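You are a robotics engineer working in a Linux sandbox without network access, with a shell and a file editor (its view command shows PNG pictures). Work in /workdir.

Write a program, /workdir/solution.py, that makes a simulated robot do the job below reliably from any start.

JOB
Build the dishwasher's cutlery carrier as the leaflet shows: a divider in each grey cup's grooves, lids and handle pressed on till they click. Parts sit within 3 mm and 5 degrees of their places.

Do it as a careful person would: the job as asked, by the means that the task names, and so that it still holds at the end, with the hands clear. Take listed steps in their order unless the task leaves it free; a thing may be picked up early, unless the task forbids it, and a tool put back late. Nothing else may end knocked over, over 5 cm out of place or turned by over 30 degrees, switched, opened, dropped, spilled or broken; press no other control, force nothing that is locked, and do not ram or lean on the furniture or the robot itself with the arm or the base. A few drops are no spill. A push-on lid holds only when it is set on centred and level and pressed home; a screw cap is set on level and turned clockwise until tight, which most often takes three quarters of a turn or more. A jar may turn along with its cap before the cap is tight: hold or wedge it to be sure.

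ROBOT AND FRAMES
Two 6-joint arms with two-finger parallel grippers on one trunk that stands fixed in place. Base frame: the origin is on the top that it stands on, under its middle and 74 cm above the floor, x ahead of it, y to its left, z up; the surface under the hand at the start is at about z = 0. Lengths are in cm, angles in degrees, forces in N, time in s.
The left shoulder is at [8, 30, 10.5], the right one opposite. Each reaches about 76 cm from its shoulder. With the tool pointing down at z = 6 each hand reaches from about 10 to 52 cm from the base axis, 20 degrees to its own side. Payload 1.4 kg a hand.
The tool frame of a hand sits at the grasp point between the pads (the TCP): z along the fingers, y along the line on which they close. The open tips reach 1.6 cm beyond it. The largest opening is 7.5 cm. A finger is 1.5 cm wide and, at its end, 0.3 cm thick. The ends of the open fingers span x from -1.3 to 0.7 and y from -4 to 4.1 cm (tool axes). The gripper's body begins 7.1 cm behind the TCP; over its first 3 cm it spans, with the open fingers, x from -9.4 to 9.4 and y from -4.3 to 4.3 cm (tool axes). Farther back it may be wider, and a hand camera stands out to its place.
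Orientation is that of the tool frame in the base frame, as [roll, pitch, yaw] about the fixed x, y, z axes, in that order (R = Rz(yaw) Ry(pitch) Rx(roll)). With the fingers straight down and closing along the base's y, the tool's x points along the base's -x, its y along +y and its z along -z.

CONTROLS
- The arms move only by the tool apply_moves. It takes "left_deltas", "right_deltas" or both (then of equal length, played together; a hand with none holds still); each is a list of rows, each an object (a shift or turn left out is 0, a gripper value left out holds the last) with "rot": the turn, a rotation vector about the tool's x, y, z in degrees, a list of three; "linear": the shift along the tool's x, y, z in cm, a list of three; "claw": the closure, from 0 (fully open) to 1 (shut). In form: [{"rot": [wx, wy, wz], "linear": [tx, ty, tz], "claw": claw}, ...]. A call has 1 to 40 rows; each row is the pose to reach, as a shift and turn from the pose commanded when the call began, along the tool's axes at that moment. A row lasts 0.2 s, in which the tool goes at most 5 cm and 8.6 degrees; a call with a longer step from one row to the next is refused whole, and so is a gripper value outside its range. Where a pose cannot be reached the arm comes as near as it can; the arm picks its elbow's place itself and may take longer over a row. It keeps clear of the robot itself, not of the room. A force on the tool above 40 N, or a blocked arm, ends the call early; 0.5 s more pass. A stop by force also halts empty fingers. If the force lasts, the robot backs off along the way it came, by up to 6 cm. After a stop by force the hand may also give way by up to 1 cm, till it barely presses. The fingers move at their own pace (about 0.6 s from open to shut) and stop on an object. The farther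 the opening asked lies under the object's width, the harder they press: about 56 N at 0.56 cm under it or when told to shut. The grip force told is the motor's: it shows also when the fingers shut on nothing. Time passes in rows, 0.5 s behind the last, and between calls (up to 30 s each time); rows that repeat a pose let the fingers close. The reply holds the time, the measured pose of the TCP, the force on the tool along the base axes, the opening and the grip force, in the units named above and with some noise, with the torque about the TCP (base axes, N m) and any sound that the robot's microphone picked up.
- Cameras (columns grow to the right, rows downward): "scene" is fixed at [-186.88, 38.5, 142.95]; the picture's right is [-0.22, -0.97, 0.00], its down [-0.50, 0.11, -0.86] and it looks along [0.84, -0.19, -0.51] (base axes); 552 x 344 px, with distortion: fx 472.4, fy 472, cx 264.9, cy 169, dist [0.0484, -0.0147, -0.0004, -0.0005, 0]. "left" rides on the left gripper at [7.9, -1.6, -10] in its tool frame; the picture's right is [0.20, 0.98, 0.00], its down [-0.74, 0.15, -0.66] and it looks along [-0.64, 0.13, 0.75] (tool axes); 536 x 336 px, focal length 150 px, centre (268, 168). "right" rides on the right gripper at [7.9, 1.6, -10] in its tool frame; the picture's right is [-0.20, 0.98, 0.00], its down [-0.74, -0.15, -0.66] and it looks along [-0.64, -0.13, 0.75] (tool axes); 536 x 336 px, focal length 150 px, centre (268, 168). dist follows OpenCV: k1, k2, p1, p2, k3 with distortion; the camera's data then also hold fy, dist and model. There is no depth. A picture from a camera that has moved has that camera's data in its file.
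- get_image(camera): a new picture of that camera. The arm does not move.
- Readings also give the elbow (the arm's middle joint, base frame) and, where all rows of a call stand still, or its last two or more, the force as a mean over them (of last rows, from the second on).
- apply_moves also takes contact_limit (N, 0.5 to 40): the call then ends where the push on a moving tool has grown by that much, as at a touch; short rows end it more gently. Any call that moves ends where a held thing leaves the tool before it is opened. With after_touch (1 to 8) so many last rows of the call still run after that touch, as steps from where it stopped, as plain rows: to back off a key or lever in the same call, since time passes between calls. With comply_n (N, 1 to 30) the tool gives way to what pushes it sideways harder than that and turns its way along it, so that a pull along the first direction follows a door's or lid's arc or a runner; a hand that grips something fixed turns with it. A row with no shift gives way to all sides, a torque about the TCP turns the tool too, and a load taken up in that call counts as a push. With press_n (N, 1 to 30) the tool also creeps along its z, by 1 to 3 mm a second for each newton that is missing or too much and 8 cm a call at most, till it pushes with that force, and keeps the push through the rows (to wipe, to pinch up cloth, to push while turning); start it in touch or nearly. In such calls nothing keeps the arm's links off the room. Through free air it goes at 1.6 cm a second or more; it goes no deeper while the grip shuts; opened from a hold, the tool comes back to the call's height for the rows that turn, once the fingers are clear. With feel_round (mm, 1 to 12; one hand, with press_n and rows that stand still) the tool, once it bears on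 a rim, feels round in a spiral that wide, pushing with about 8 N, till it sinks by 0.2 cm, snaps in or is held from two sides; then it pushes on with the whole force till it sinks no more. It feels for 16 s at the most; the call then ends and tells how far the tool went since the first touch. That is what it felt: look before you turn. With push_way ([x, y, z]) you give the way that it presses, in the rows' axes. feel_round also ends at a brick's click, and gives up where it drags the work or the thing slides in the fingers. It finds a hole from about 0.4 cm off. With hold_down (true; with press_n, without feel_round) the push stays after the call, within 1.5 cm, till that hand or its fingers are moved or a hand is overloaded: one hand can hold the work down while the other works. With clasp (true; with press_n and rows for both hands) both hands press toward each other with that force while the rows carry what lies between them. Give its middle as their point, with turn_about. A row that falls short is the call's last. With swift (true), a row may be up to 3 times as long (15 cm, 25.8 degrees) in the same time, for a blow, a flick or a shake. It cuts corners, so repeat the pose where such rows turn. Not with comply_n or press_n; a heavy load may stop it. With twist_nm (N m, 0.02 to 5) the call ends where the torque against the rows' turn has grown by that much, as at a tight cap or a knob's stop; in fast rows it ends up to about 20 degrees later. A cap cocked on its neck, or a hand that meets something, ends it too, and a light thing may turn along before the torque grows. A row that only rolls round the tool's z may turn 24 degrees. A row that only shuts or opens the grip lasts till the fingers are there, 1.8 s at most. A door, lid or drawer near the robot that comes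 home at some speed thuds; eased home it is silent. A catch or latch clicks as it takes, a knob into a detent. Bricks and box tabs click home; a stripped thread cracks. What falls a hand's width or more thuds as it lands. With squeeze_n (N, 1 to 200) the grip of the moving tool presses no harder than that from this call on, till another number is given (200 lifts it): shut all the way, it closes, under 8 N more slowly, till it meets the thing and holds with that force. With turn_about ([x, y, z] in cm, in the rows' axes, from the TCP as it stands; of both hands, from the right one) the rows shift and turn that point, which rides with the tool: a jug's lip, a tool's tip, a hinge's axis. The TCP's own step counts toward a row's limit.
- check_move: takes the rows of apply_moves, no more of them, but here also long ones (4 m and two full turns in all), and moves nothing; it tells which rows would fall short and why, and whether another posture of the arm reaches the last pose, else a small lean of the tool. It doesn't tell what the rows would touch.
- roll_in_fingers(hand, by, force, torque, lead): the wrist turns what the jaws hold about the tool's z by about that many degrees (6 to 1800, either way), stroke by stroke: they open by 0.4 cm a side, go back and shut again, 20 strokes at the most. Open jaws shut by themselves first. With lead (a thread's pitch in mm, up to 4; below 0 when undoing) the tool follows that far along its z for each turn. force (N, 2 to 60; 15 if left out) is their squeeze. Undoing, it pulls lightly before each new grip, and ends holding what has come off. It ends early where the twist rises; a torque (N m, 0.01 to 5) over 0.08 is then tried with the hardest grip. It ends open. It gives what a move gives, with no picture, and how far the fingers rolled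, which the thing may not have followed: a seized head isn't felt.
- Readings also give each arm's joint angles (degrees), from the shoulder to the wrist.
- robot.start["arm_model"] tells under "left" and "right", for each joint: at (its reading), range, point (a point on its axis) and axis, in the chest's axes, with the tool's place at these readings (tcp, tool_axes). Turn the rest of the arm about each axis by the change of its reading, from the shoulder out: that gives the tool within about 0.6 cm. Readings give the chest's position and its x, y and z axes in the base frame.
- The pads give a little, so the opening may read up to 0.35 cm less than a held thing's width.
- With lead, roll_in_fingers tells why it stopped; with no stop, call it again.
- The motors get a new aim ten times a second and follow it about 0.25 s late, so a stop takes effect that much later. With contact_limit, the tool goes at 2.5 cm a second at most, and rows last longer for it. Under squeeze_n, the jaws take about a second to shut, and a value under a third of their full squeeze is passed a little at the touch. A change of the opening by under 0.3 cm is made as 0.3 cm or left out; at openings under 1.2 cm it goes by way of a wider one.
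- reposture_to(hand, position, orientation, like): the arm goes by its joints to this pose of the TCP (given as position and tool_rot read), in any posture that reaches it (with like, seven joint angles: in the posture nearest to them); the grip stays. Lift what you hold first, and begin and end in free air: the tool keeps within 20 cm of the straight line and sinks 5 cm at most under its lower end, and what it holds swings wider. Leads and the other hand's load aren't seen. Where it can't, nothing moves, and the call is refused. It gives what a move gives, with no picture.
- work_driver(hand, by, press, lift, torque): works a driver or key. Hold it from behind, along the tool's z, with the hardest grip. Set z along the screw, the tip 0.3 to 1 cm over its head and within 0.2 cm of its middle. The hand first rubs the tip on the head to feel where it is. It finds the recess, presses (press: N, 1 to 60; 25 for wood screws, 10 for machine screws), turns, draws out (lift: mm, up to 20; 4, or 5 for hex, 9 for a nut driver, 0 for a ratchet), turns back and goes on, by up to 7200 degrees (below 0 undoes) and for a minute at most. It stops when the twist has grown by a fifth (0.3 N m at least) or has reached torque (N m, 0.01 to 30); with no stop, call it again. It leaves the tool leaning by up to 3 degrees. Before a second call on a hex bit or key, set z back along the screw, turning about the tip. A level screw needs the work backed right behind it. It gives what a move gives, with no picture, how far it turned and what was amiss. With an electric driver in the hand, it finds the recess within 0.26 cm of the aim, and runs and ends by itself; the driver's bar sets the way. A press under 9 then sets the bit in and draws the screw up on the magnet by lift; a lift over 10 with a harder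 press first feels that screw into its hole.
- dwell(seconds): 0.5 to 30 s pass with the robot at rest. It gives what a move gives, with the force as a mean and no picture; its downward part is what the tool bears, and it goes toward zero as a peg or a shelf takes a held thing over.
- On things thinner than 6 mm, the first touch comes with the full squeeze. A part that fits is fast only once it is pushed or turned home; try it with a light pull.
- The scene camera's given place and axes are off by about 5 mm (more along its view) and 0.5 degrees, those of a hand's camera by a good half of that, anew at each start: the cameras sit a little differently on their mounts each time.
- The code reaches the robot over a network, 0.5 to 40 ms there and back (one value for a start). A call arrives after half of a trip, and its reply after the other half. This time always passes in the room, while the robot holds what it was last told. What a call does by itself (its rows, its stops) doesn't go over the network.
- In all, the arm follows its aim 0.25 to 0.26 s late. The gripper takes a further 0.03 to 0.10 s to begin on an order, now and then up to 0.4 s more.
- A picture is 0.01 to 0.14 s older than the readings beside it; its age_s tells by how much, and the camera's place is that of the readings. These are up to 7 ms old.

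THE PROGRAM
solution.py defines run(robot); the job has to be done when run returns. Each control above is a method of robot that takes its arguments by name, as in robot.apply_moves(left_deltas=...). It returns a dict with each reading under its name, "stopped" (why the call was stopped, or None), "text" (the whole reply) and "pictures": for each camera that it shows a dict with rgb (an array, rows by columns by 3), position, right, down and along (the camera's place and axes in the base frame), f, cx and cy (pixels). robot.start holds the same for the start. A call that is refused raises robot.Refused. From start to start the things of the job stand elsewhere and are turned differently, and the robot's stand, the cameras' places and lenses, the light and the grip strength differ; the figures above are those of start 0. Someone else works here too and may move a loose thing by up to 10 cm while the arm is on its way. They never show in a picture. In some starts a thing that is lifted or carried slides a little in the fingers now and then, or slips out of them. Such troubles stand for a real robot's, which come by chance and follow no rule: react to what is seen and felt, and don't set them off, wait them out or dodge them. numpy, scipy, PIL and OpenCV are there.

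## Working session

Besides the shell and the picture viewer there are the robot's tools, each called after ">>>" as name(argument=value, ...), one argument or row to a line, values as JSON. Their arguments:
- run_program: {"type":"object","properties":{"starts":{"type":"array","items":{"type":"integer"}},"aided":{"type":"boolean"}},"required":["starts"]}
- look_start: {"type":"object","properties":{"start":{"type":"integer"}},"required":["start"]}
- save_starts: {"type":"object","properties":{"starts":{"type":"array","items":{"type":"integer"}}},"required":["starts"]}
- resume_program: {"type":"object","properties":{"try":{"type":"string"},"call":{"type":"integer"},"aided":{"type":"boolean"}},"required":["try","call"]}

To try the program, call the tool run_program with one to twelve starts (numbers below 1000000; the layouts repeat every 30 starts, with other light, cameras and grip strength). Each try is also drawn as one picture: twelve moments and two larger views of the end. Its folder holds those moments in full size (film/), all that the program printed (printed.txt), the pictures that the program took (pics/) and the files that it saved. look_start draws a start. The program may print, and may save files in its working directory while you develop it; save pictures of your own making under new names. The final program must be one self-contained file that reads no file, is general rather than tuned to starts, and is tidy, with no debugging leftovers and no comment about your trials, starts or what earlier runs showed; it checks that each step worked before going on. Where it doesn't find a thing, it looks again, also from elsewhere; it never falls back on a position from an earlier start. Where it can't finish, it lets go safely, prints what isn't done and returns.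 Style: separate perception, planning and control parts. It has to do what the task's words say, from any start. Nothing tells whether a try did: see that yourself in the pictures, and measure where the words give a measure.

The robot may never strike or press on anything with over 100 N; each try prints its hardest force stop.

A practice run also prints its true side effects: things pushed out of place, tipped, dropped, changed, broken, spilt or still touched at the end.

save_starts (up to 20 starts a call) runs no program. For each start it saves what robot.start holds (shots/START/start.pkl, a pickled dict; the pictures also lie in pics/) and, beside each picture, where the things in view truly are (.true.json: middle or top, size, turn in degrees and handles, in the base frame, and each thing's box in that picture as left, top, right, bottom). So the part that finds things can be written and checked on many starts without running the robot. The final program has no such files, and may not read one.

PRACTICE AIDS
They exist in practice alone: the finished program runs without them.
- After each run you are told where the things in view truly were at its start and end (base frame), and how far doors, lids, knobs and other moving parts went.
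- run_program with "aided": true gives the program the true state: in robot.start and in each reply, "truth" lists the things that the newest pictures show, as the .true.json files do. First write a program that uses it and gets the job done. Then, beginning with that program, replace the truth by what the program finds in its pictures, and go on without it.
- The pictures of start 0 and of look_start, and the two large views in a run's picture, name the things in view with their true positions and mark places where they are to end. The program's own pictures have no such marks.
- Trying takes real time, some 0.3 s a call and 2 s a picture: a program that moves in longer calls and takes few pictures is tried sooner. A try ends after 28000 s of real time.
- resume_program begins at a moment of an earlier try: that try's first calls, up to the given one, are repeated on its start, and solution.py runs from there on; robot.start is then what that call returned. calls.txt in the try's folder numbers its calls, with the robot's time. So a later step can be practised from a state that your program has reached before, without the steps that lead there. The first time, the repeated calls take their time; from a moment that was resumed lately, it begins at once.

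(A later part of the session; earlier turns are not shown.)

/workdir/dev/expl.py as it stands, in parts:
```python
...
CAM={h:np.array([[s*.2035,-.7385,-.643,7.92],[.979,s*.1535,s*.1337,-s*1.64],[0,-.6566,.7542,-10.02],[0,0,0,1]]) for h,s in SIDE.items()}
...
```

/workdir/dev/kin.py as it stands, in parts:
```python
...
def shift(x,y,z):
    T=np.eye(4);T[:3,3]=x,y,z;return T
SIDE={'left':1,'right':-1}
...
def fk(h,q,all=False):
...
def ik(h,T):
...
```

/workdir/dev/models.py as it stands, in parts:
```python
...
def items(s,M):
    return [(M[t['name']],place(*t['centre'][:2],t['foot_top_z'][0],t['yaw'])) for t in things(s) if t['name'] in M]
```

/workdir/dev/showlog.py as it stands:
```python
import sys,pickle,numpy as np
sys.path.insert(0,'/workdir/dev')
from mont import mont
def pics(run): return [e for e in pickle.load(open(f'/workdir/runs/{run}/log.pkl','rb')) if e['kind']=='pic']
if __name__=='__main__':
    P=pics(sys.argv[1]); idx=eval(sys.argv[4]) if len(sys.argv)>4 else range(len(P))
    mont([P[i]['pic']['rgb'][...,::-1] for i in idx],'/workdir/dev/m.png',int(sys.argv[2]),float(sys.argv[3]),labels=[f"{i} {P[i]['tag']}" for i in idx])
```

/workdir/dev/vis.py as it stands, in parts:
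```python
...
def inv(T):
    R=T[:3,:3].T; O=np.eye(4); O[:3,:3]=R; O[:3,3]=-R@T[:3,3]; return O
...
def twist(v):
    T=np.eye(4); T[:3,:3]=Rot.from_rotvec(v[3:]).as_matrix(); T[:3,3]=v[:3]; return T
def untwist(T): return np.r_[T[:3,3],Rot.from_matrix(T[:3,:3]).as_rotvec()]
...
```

View /workdir/start0/pics/000_scene.png

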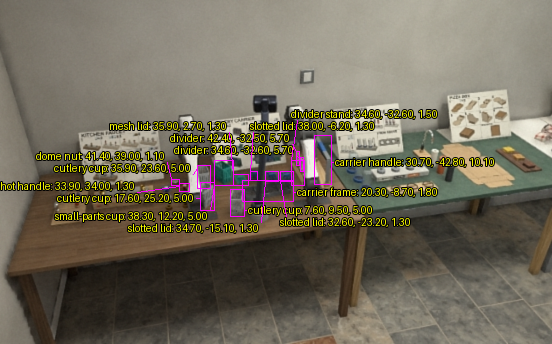

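View /workdir/dev/lay0.png

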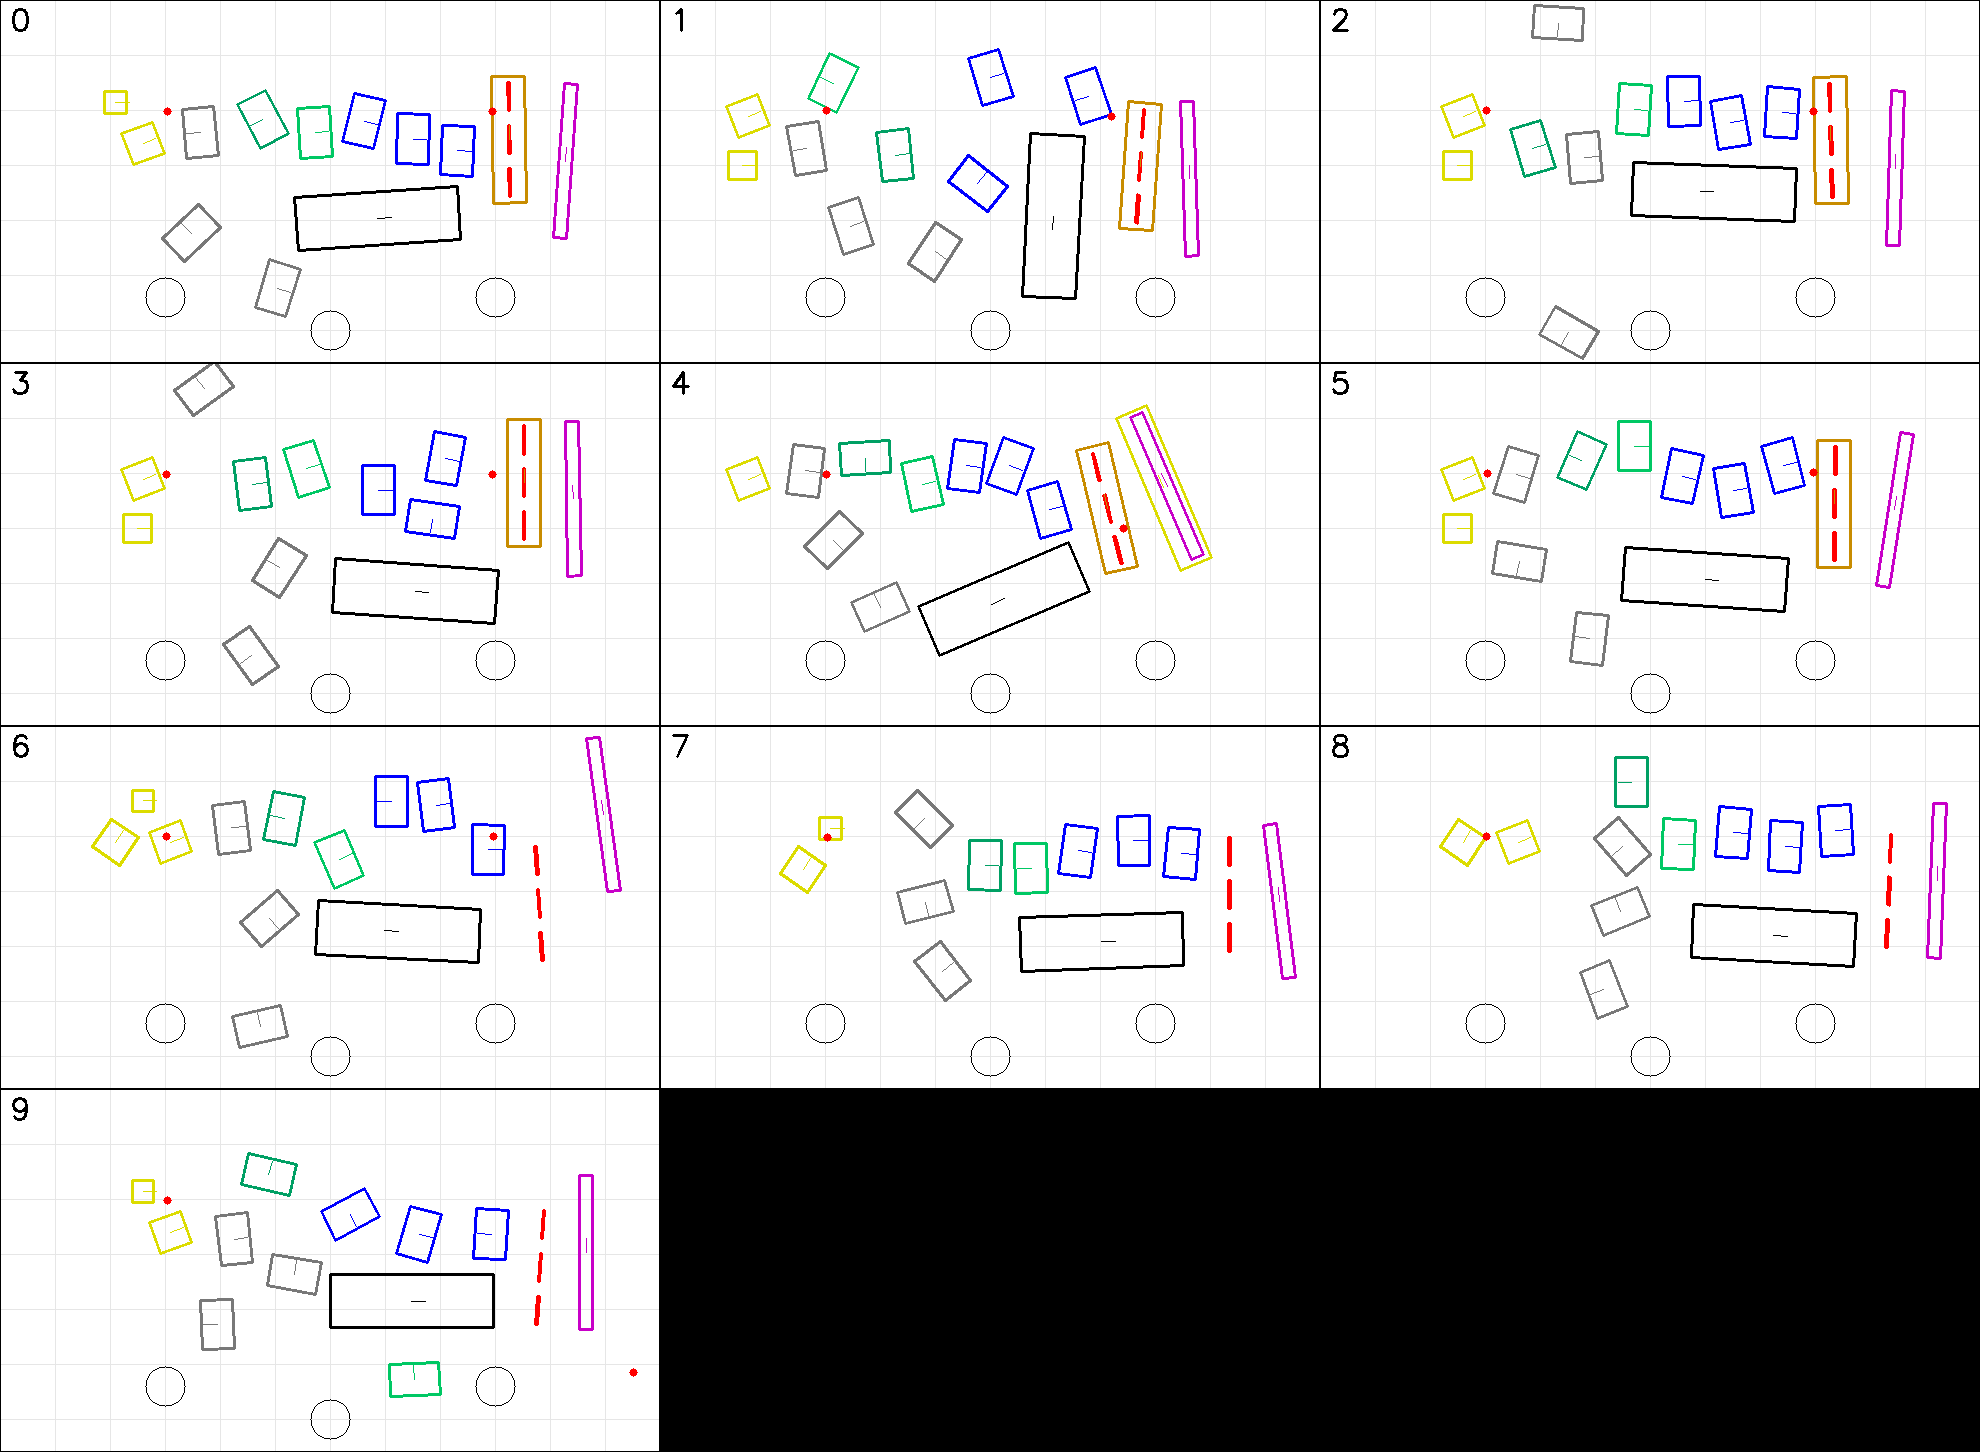

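View /workdir/dev/lay1.png

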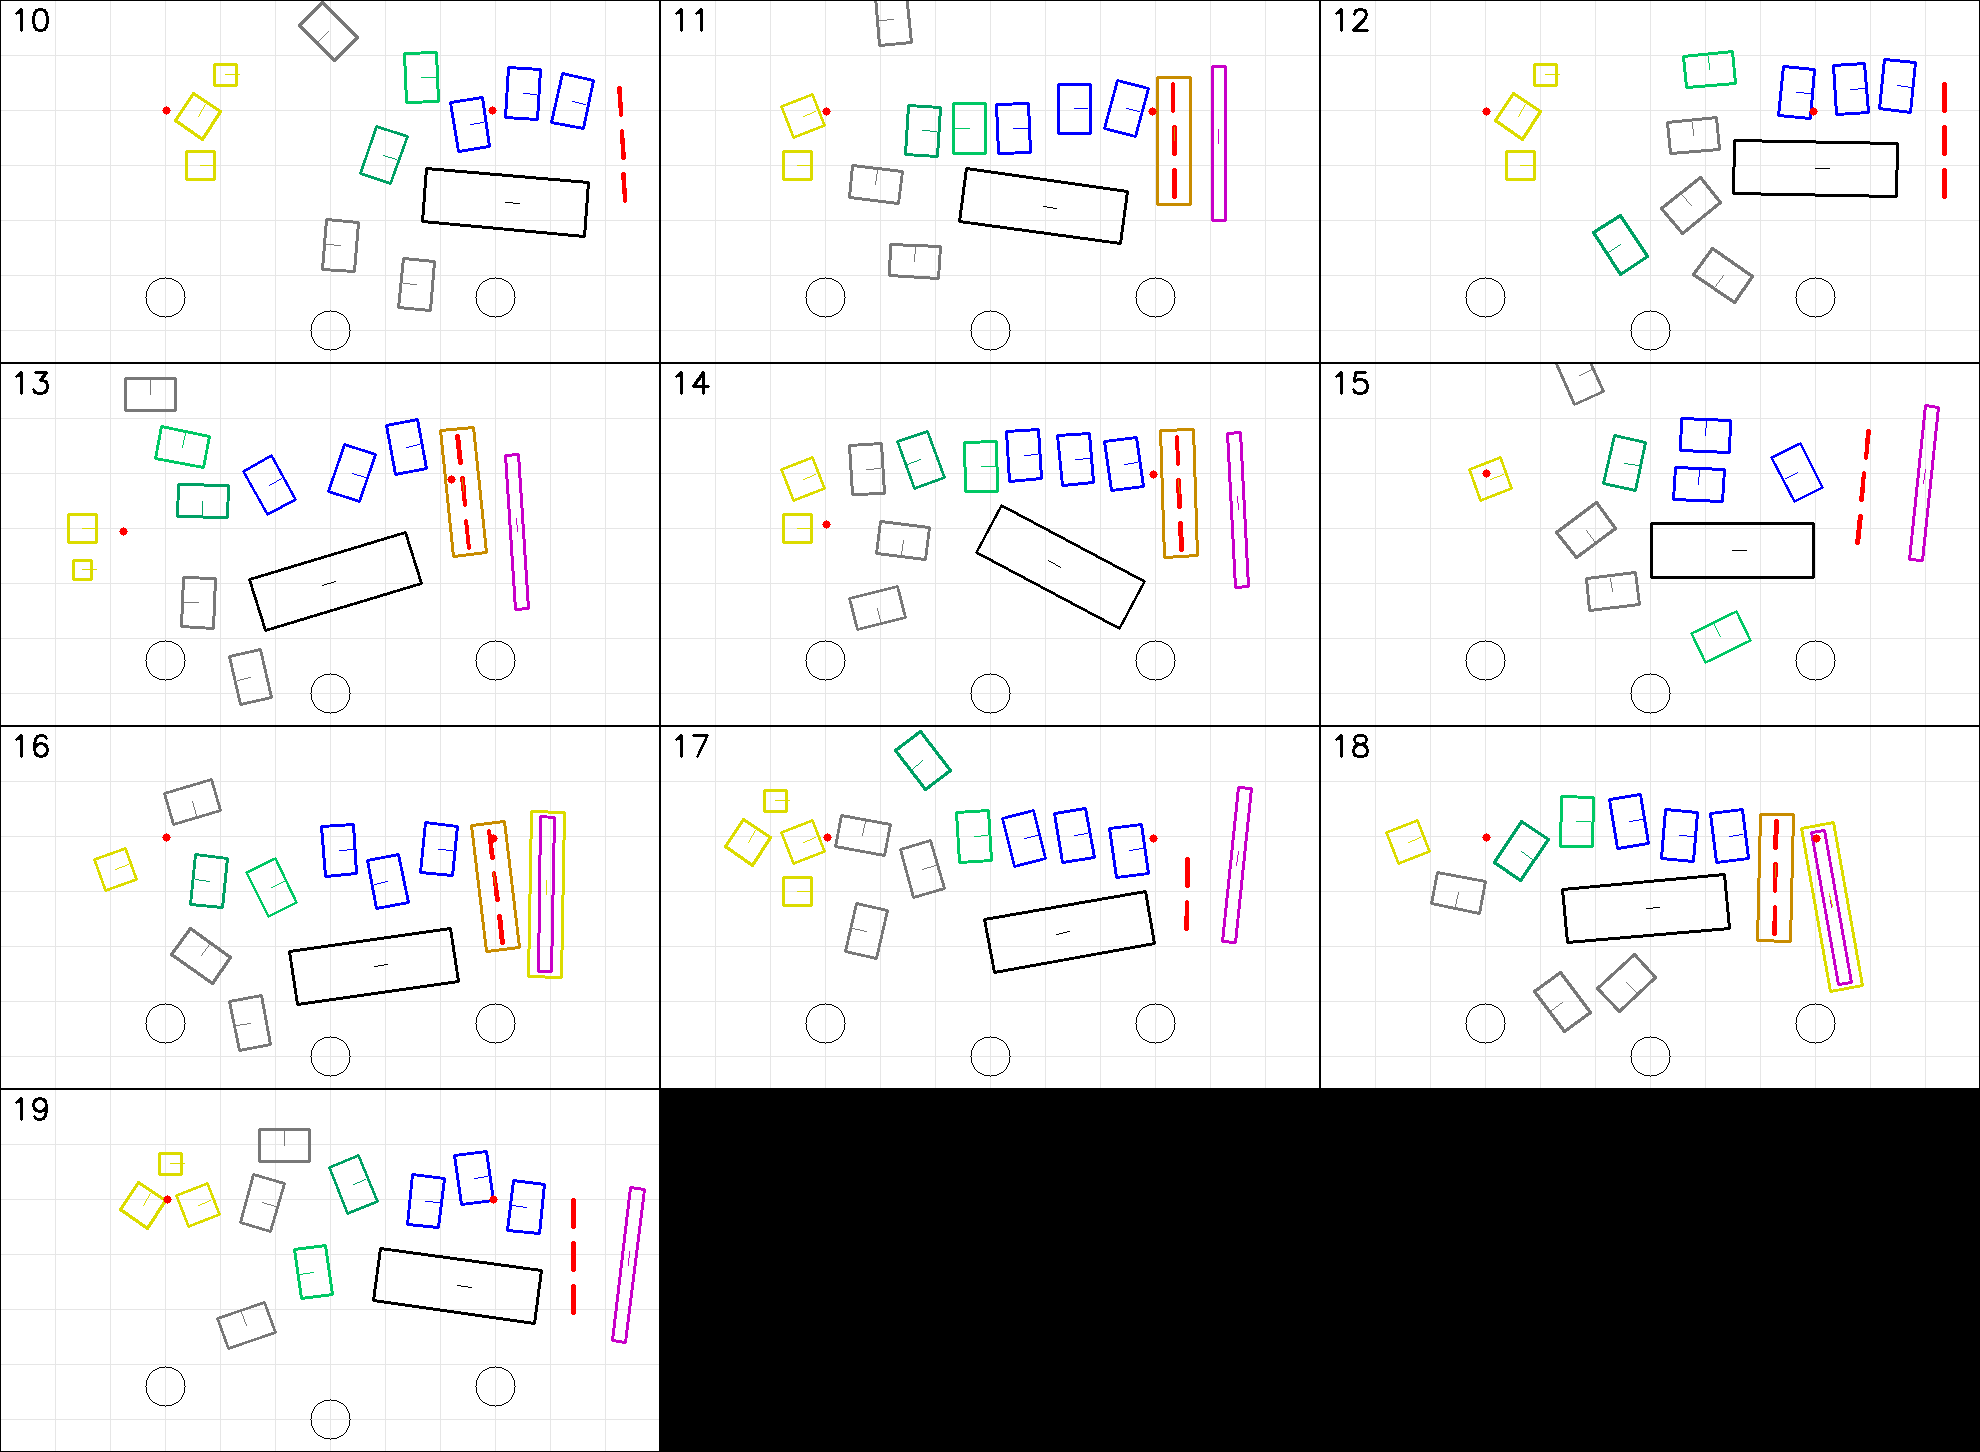

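View /workdir/dev/lay2.png

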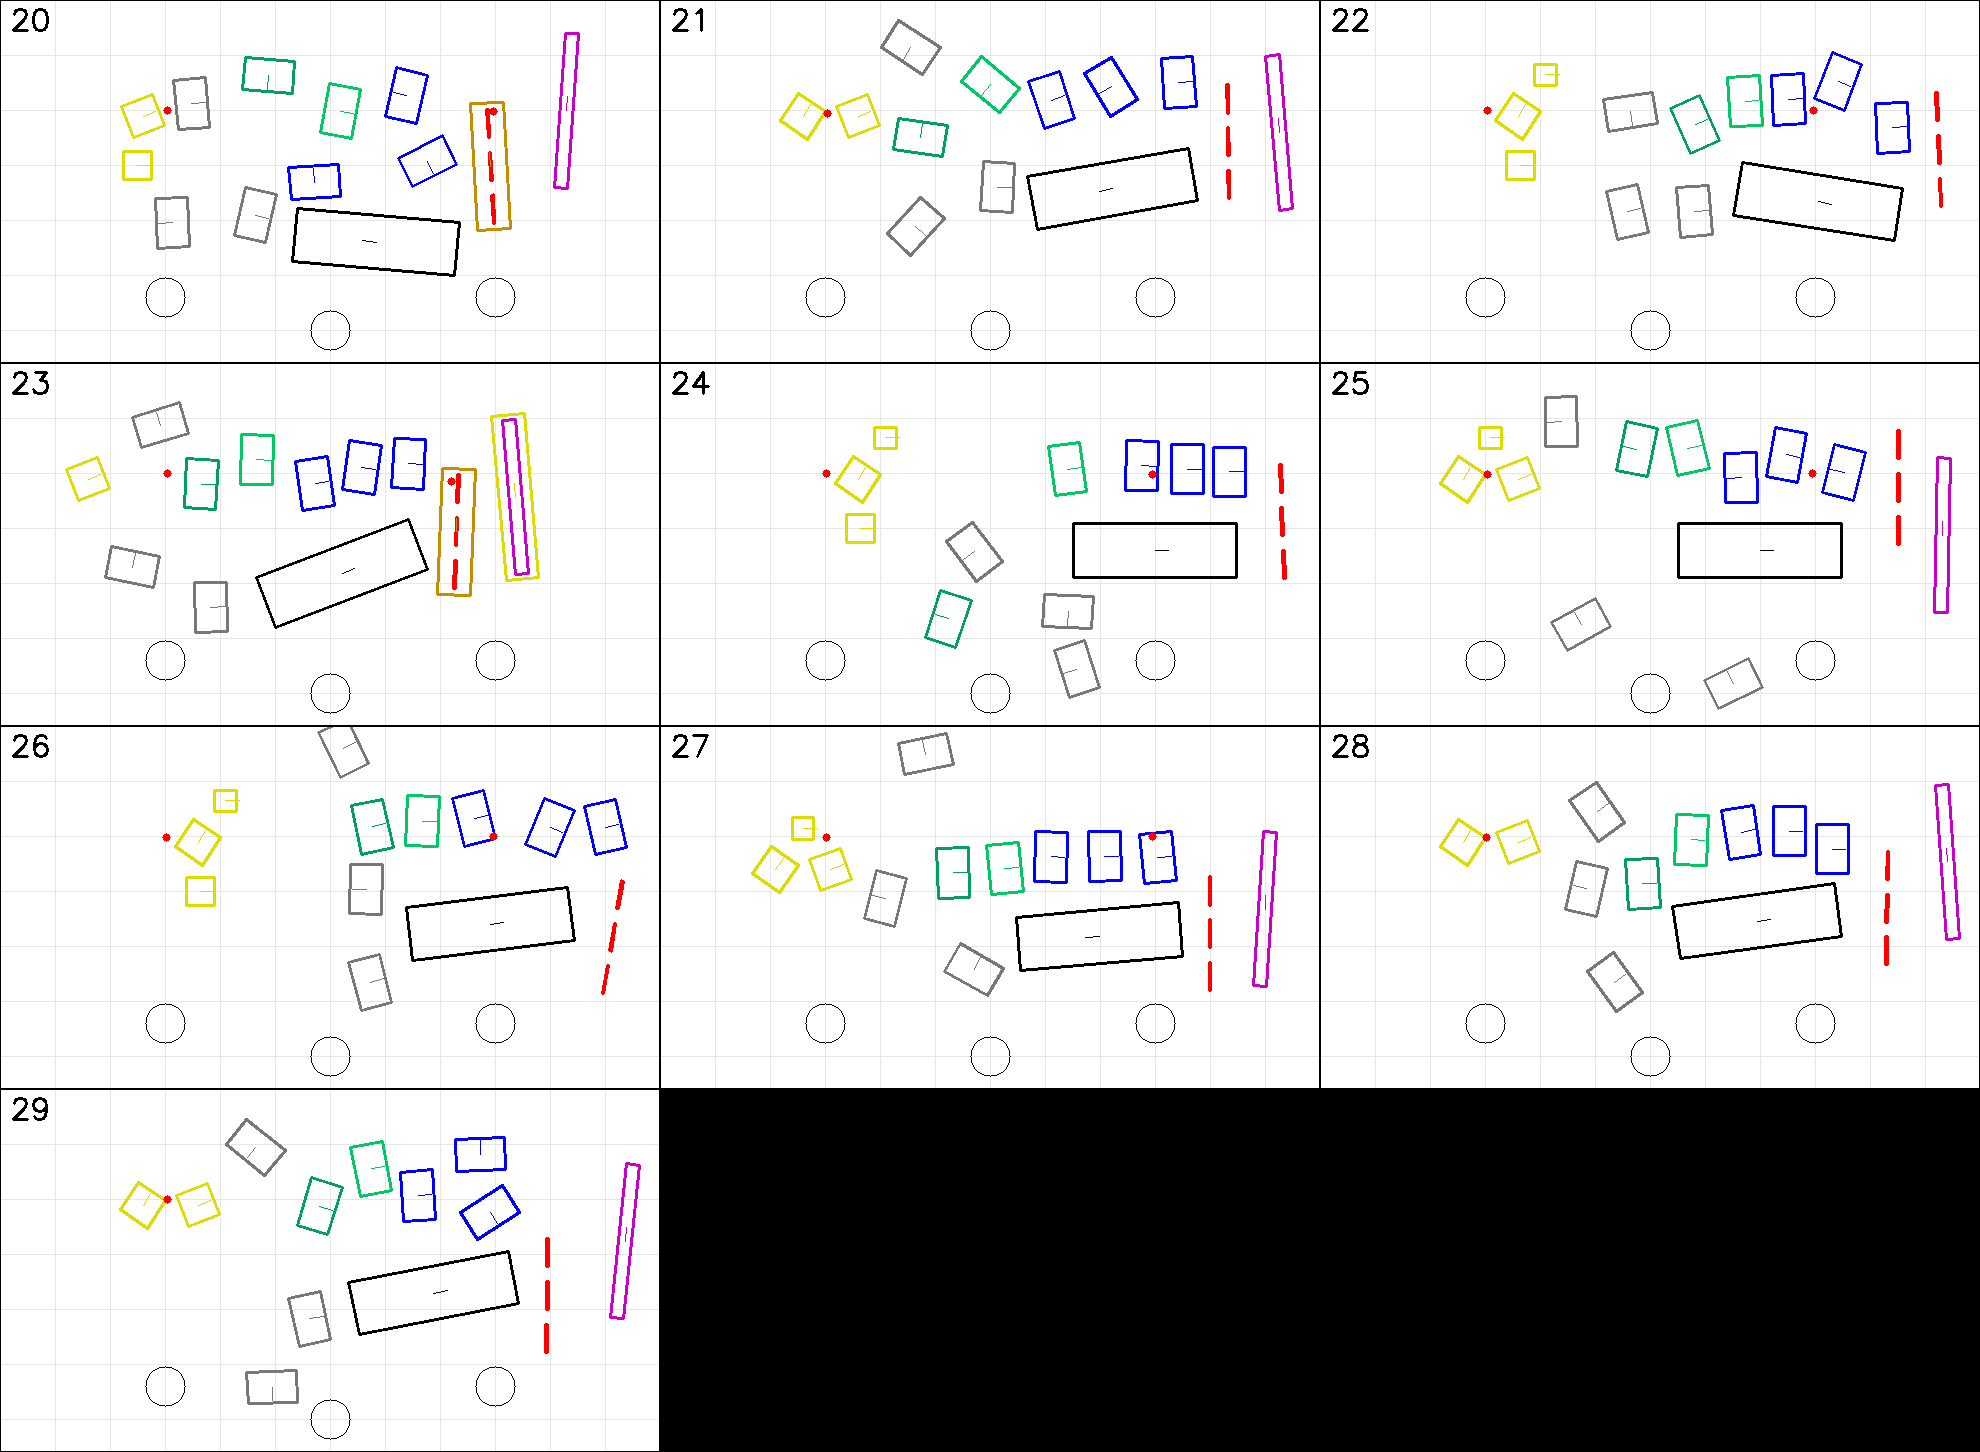

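```bash
cd /workdir; python3 dev/showlog.py 005_start0 4 0.9; cat dev/mont.py dev/zoom.py; cat shots/0/pics/000_scene.true.json | head -c 3000
```

```text
import cv2, numpy as np, sys
def mont(files,out,cols=2,scale=1.5,rot=True,labels=None):
    ims=[]
    for i,f in enumerate(files):
        im=cv2.imread(f) if isinstance(f,str) else f
        if rot: im=im[::-1,::-1]
        im=cv2.resize(np.ascontiguousarray(im),None,fx=scale,fy=scale,interpolation=cv2.INTER_CUBIC)
        lab=labels[i] if labels else (f.split('/')[-1] if isinstance(f,str) else str(i))
        cv2.putText(im,lab,(5,18),0,0.55,(0,255,255),2)
        ims.append(im)
    H=max(i.shape[0] for i in ims);W=max(i.shape[1] for i in ims)
    ims=[cv2.copyMakeBorder(i,0,H-i.shape[0],0,W-i.shape[1],0) for i in ims]
    while len(ims)%cols: ims.append(np.zeros_like(ims[0]))
    cv2.imwrite(out,np.vstack([np.hstack(ims[i:i+cols]) for i in range(0,len(ims),cols)]))
if __name__=='__main__':
    mont(sys.argv[4:],sys.argv[1],int(sys.argv[2]),float(sys.argv[3]))
import sys,pickle,numpy as np,cv2
sys.path.insert(0,'/workdir/dev')
from showlog import pics
from mont import mont
def crop(rgb,x,y,w,h,S,gamma=0.8):
    """x,y: centre in the upright (rotated by 180) picture"""
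    im=np.ascontiguousarray(rgb[::-1,::-1,::-1])
    im=cv2.copyMakeBorder(im,h,h,w,w,0)
    c=im[y+h-h//2:y+2*h-h//2,x+w-w//2:x+2*w-w//2]
    c=(255*(c/255.)**gamma).astype(np.uint8)
    return cv2.resize(c,None,fx=S,fy=S,interpolation=cv2.INTER_CUBIC)
if __name__=='__main__':
    P=pics(sys.argv[1]); w,h,S,cols=map(int,sys.argv[2].split(','))
    specs=[tuple(map(int,a.split(','))) for a in sys.argv[3:]]
    mont([crop(P[i]['pic']['rgb'],x,y,w,h,S) for i,x,y in specs],'/workdir/dev/m.png',cols,1,rot=False,labels=[str(s) for s in specs])
{"time_s": 0.0, "things": [{"name": "carrier frame", "centre": [20.3, -8.7, 1.8], "size": [29.6, 9.7, 3.6], "yaw": -86.0, "tilt": 0, "foot_top_z": [0.0, 3.6], "box": [242, 180, 293, 201]}, {"name": "cutlery cup", "centre": [7.6, 9.5, 5.0], "size": [5.8, 9.0, 10.0], "yaw": -107.0, "tilt": 0, "foot_top_z": [0.0, 10.0], "box": [230, 189, 244, 216]}, {"name": "divider", "centre": [26.8, -32.7, 5.7], "size": [5.1, 0.3, 8.9], "yaw": 1.0, "tilt": 0, "foot_top_z": [1.2, 10.1]}, {"name": "cutlery cup", "centre": [35.9, 23.6, 5.0], "size": [5.8, 9.0, 10.0], "yaw": 95.0, "tilt": 0, "foot_top_z": [0.0, 10.0], "box": [197, 165, 210, 188]}, {"name": "divider", "centre": [34.6, -32.6, 5.7], "size": [5.1, 0.3, 8.9], "yaw": 1.0, "tilt": 0, "foot_top_z": [1.2, 10.1], "box": [300, 157, 303, 171]}, {"name": "cutlery cup", "centre": [17.6, 25.2, 5.0], "size": [5.8, 9.0, 10.0], "yaw": 44.0, "tilt": 0, "foot_top_z": [0.0, 10.0], "box": [200, 182, 214, 210]}, {"name": "divider", "centre": [42.4, -32.5, 5.7], "size": [5.1, 0.3, 8.9], "yaw": 1.0, "tilt": 0, "foot_top_z": [1.2, 10.1], "box": [296, 151, 299, 165]}, {"name": "small-parts cup", "centre": [38.3, 12.2, 5.0], "size": [5.8, 9.0, 10.0], "yaw": 118.0, "tilt": 0, "foot_top_z": [0.0, 10.0], "box": [214, 160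, 233, 185]}, {"name": "slotted lid", "centre": [32.6, -23.2, 1.3], "size": [5.8, 9.0, 2.6], "yaw": -93.0, "tilt": 0, "foot_top_z": [0.0, 2.6], "box": [280, 171, 293, 181]}, {"name": "slotted lid", "centre": [38.0, -6.2, 1.3], "size": [5.8, 9.0, 2.6], "yaw": -104.0, "tilt": 0, "foot_top_z": [0.0, 2.6], "box": [250, 171, 257, 180]}, {"name": "slotted lid", "centre": [34.7, -15.1, 1.3], "size": [5.8, 9.0, 2.6], "yaw": -92.0, "tilt": 0, "foot_top_z": [0.0, 2.6], "box": [265, 171, 278, 181]}, {"name": "mesh lid", "centre": [35.9, 2.7, 1.3], "size": [5.8, 9.0, 2.6], "yaw": -87.0, "tilt": 0, "foot_top_z": [0.0, 2.6], "box": [233, 174, 248, 185]}, {"name": "carrier handle", "centre": [30.7, -42.8, 10.1], "size": [28.1, 2.4, 17.8], "yaw": -4.0, "tilt": 0, "foot_top_z": [1.2, 19.0], "box": [314, 135, 331, 184]}, {"name": "divider stand", "centre": [34.6, -32.6, 1.5], "size": [23.0, 6.0, 3.0], "yaw": 1.0, "tilt": 0, "foot_top_z": [0.0, 3.0], "box": [291, 160, 304, 185]}, {"name": "hot handle", "centre": [33.9, 34.0, 1.3], "size": [6.0, 6.0, 2.6], "yaw": -70.0, "tilt": 0, "foot_top_z": [0.0, 2.6], "box": [179, 183, 189, 191]}, {"name": "dome nut", "centre": [41.4, 39.0, 1.1], "size": [3.9, 3.9, 2.2], "yaw": -90.0, "tilt": 0, "foot_top_z": [0.0, 2.2], "box": [171, 179, 179, 185]}]}
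```

View /workdir/dev/m.png

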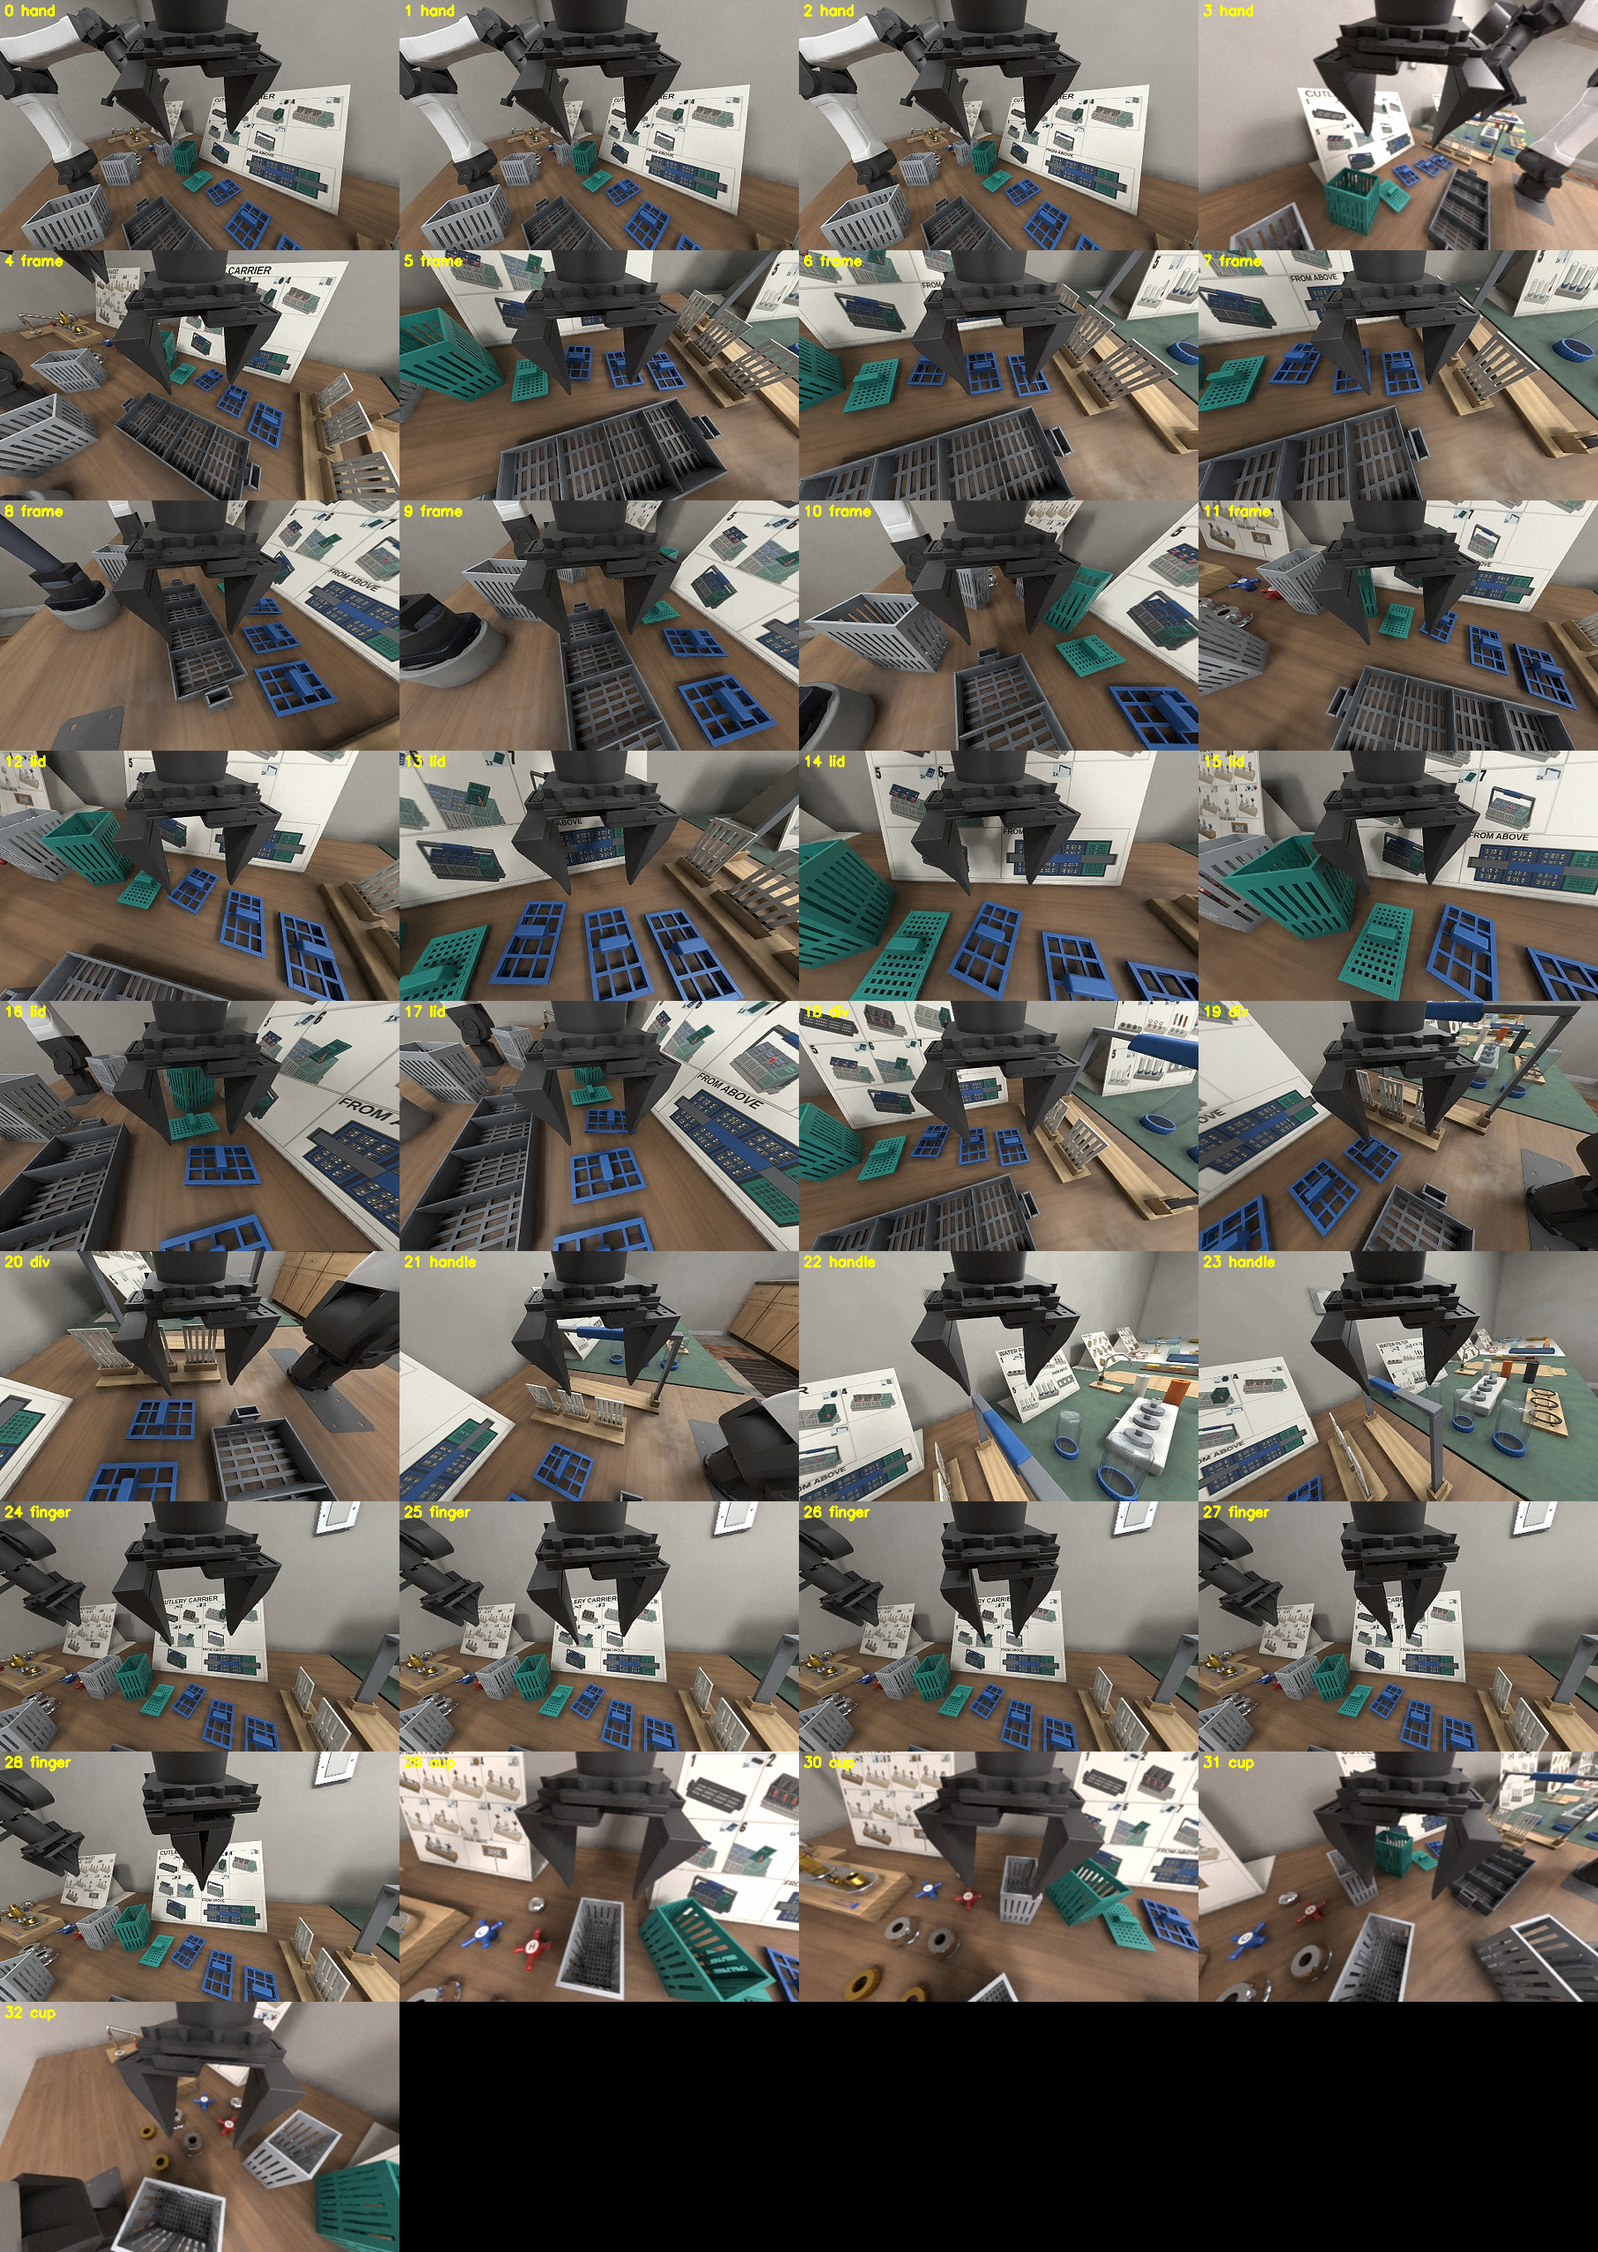

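```bash
cd /workdir/dev; cat > cal2.py <<'E'
import pickle,numpy as np
from kin import *
from vis import inv,twist,untwist
from expl import CAM
from scipy.optimize import least_squares
np.set_printoptions(precision=2,suppress=True,linewidth=220)
for h in CAM: CAM[h][:3,:3]=Rot.from_matrix(CAM[h][:3,:3]).as_matrix()
res={**pickle.load(open('cal_20.pkl','rb')),**pickle.load(open('cal_16.pkl','rb'))}
def torques(h,q):
    A,B,C,D,E,F,T=fk(h,q,True)
    masses=[((B@[0,0,13,1])[:3],1.4,1),((C@[12,0,5,1])[:3],1.0,2),((D@[5,0,2,1])[:3],.45,3),(E[:3,3],.4,4),((F@[7,0,0,1])[:3],.7,5)]
    s=SIDE[h]; ax=[(B[:3,3],B[:3,1]),(C[:3,3],C[:3,1]),(D[:3,3],D[:3,1]),(E[:3,3],s*E[:3,2])]
    return np.array([sum(np.cross((p-o)/100,[0,0,-9.8*m])@a for p,m,k in masses if k>j) for j,(o,a) in enumerate(ax)])
tw=lambda v:twist(np.r_[v[:3],np.radians(v[3:])])
for s in (20,4,16,14):
  for h in ('right','left'):
    D=[r for (ss,k),r in res.items() if ss==s and r['h']==h and r['sc']>.56 and r['tag'] in('cal',)]
    for r in D: r['q']=ik(h,r['read']@inv(CAM[h])); r['tau']=torques(h,r['q'])
    for mode in (1,2,3):
        def f(x):
            o=[]
            for r in D:
                q=r['q']+x[:6]+np.r_[0,x[12:16]*r['tau'],0]
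                T=fk(h,q)@tw(x[6:12])@CAM[h]
                if mode>=2: B=shift(6,30*SIDE[h],10); T=B@tw(x[16:22])@inv(B)@T
                d=untwist(inv(T)@r['T']); o+=list(d[:3]/.08)+list(np.degrees(d[3:])/.2)
            return np.r_[o,x[:6]/(2 if mode<3 else .3),x[6:9]/1,x[9:12]/3,x[12:16]/.5,x[16:19]/.7,x[19:22]/1]
        o=least_squares(f,np.zeros(22),loss='soft_l1'); e=o.fun[:6*len(D)].reshape(-1,6)*[.08,.08,.08,.2,.2,.2]
        print(s,h[0],len(D),mode,o.x[:6],o.x[6:12],o.x[12:16],o.x[16:],'res',np.median(abs(e),0)*1.48,'%.0f'%o.cost)
E
python3 cal2.py
```

```text
20 r 13 1 [ 1.14 -2.25 -3.92  0.23 -0.11 -0.23] [-0.05  0.01  1.01  0.13  0.05 -0.52] [0.14 0.57 0.22 0.59] [0. 0. 0. 0. 0. 0.] res [0.16 0.13 0.17 0.21 0.11 0.58] 77
20 r 13 2 [-0.25  0.26 -0.67 -0.16 -1.18 -0.56] [-0.21  0.02  0.1  -0.09 -0.21 -1.35] [ 0.05 -0.08  0.24  0.22] [-0.55  0.15 -0.62 -0.14 -1.58 -0.06] res [0.08 0.07 0.02 0.24 0.17 0.16] 26
20 r 13 3 [-0.02  0.08 -0.05 -0.03 -1.03 -0.02] [-0.21 -0.02  0.12 -0.13 -0.2  -1.87] [ 0.07 -0.21  0.25  0.19] [-0.53  0.2  -0.67 -0.06 -1.51 -0.24] res [0.07 0.05 0.03 0.22 0.18 0.15] 29
20 l 13 1 [-0.26 -1.47 -0.23 -1.24 -0.26  0.61] [ 0.34 -0.33 -0.54 -0.16  0.15 -1.17] [0.12 0.41 0.44 0.19] [0. 0. 0. 0. 0. 0.] res [0.04 0.09 0.08 0.21 0.29 0.21] 61
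20 l 13 2 [-0.15 -0.58  1.6  -0.89 -0.85  0.65] [ 0.29 -0.3  -0.6  -0.13 -0.05 -1.29] [0.12 0.05 0.41 0.14] [ 0.26  0.13 -0.18 -0.08 -1.21  0.04] res [0.07 0.06 0.06 0.2  0.26 0.15] 54
20 l 13 3 [-0.01 -0.16  0.03 -0.08 -0.6   0.02] [ 0.31 -0.37 -0.45 -0.06 -0.06 -1.91] [0.1  0.18 0.38 0.15] [ 0.24  0.07 -0.36 -0.32 -1.24  0.15] res [0.05 0.08 0.04 0.15 0.26 0.16] 57
4 r 11 1 [-0.46  0.7  -0.35 -0.55  1.58  0.91] [ 0.04  0.07 -1.   -0.17  0.18  2.28] [0.03 0.37 0.12 0.17] [0. 0. 0. 0. 0. 0.] res [0.05 0.06 0.12 0.14 0.3  0.14] 56
4 r 11 2 [ 0.2  -0.01  1.51  0.86  1.15  1.06] [ 0.01  0.02 -0.34 -0.   -0.19  2.9 ] [0.1  0.07 0.11 0.11] [ 0.93  0.09  0.03  0.48 -1.16  0.05] res [0.07 0.02 0.06 0.21 0.33 0.15] 46
4 r 11 3 [ 0.01 -0.01  0.08  0.12  1.11  0.02] [ 0.03  0.1  -0.46  0.04 -0.11  3.79] [0.08 0.43 0.07 0.12] [ 0.77  0.05  0.24  0.31 -0.94  0.11] res [0.05 0.05 0.05 0.21 0.3  0.13] 50
4 l 13 1 [ 0.97 -0.87 -1.52 -0.6   1.53 -0.32] [ 0.37  0.1  -0.26 -0.04  0.5   0.66] [0.07 0.3  0.48 0.32] [0. 0. 0. 0. 0. 0.] res [0.13 0.02 0.09 0.28 0.12 0.34] 32
4 l 13 2 [ 0.32  0.15 -0.16 -0.24  1.06 -0.44] [ 0.26  0.08 -0.42  0.16  0.16  0.95] [0.05 0.05 0.54 0.17] [ 0.02 -0.2  -0.27 -0.19 -1.2  -0.08] res [0.07 0.04 0.04 0.13 0.14 0.15] 19
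4 l 13 3 [ 0.03  0.02 -0.01 -0.02  0.89 -0.01] [ 0.24  0.12 -0.36  0.11  0.16  1.35] [ 0.05 -0.    0.54  0.17] [ 0.09 -0.18 -0.31 -0.07 -1.25 -0.38] res [0.07 0.04 0.05 0.11 0.17 0.13] 21
16 r 12 1 [ 1.84 -2.67 -2.7   0.36  2.15  1.12] [ 0.3   0.2   0.86 -0.15 -0.24  2.84] [0.14 0.36 0.33 0.51] [0. 0. 0. 0. 0. 0.] res [0.2  0.09 0.11 0.21 0.18 0.45] 64
16 r 12 2 [ 0.3  -0.33 -0.03 -1.53  1.44  0.83] [ 0.25  0.16 -0.02 -0.28 -0.31  1.91] [0.08 0.03 0.51 0.2 ] [-0.76  0.16 -0.01  0.23 -1.2   0.08] res [0.07 0.07 0.04 0.1  0.21 0.17] 28
16 r 12 3 [ 0.03 -0.13 -0.02 -0.14  1.08  0.02] [ 0.24  0.23  0.23 -0.18 -0.34  2.83] [ 0.08 -0.23  0.48  0.2 ] [-0.54  0.09 -0.34  0.13 -1.51  0.42] res [0.07 0.06 0.05 0.1  0.25 0.11] 32
16 l 11 1 [ 1.66 -1.25 -1.5   0.71  1.74  0.04] [-0.14  0.13  0.93 -0.17  0.04 -0.17] [ 0.09 -0.06  0.77  0.19] [0. 0. 0. 0. 0. 0.] res [0.05 0.05 0.09 0.26 0.13 0.24] 58
16 l 11 2 [ 0.57  0.73 -0.79  0.21  1.46 -0.22] [-0.2   0.09  0.19  0.09 -0.09  0.43] [-0.   -0.23  0.54  0.08] [-0.49 -0.1  -0.44 -0.   -0.75 -0.14] res [0.04 0.06 0.07 0.15 0.13 0.17] 46
16 l 11 3 [ 0.04  0.14 -0.01  0.03  1.14 -0.01] [-0.24  0.1   0.23 -0.01 -0.11  0.77] [ 0.02 -0.28  0.6   0.08] [-0.39 -0.11 -0.36  0.25 -0.78 -0.53] res [0.08 0.04 0.07 0.14 0.13 0.2 ] 50
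14 r 10 1 [ 2.24 -4.71 -6.46  0.63  1.08  1.16] [-0.01  0.12  2.15  0.5   0.4   3.19] [0.26 0.92 0.11 0.51] [0. 0. 0. 0. 0. 0.] res [0.2  0.18 0.18 0.3  0.26 0.76] 83
14 r 10 2 [ 0.04  0.13 -0.77 -2.68 -0.03  0.75] [-0.08  0.06  0.27  0.18  0.07  1.78] [0.06 0.   0.51 0.17] [-1.43 -0.11 -0.17 -0.12 -1.39  0.01] res [0.04 0.1  0.04 0.12 0.24 0.16] 34
14 r 10 3 [ 0.02 -0.06 -0.08 -0.2  -0.15  0.02] [-0.11  0.09  0.73  0.18 -0.08  2.77] [ 0.07 -0.49  0.55  0.15] [-1.01 -0.02 -0.8  -0.02 -1.82  0.26] res [0.05 0.1  0.04 0.11 0.24 0.13] 37
14 l 11 1 [-1.41  0.84  0.31 -0.13 -1.51 -0.1 ] [ 0.34  0.04 -0.98  0.15  0.28  0.19] [-0.02  0.17  0.81  0.02] [0. 0. 0. 0. 0. 0.] res [0.14 0.04 0.08 0.11 0.17 0.12] 26
14 l 11 2 [-0.1   0.02  0.93  0.67 -1.68  0.26] [ 0.4   0.11 -0.48 -0.11  0.26 -0.68] [0.04 0.06 0.61 0.13] [ 0.78  0.37  0.07 -0.19 -0.4   0.03] res [0.05 0.04 0.06 0.1  0.16 0.15] 13
14 l 11 3 [-0.01  0.03  0.04  0.08 -1.4   0.01] [ 0.42  0.08 -0.6  -0.06  0.31 -0.93] [0.04 0.32 0.54 0.12] [ 0.66  0.34  0.2  -0.35 -0.22  0.11] res [0.05 0.04 0.06 0.09 0.16 0.14] 17
```

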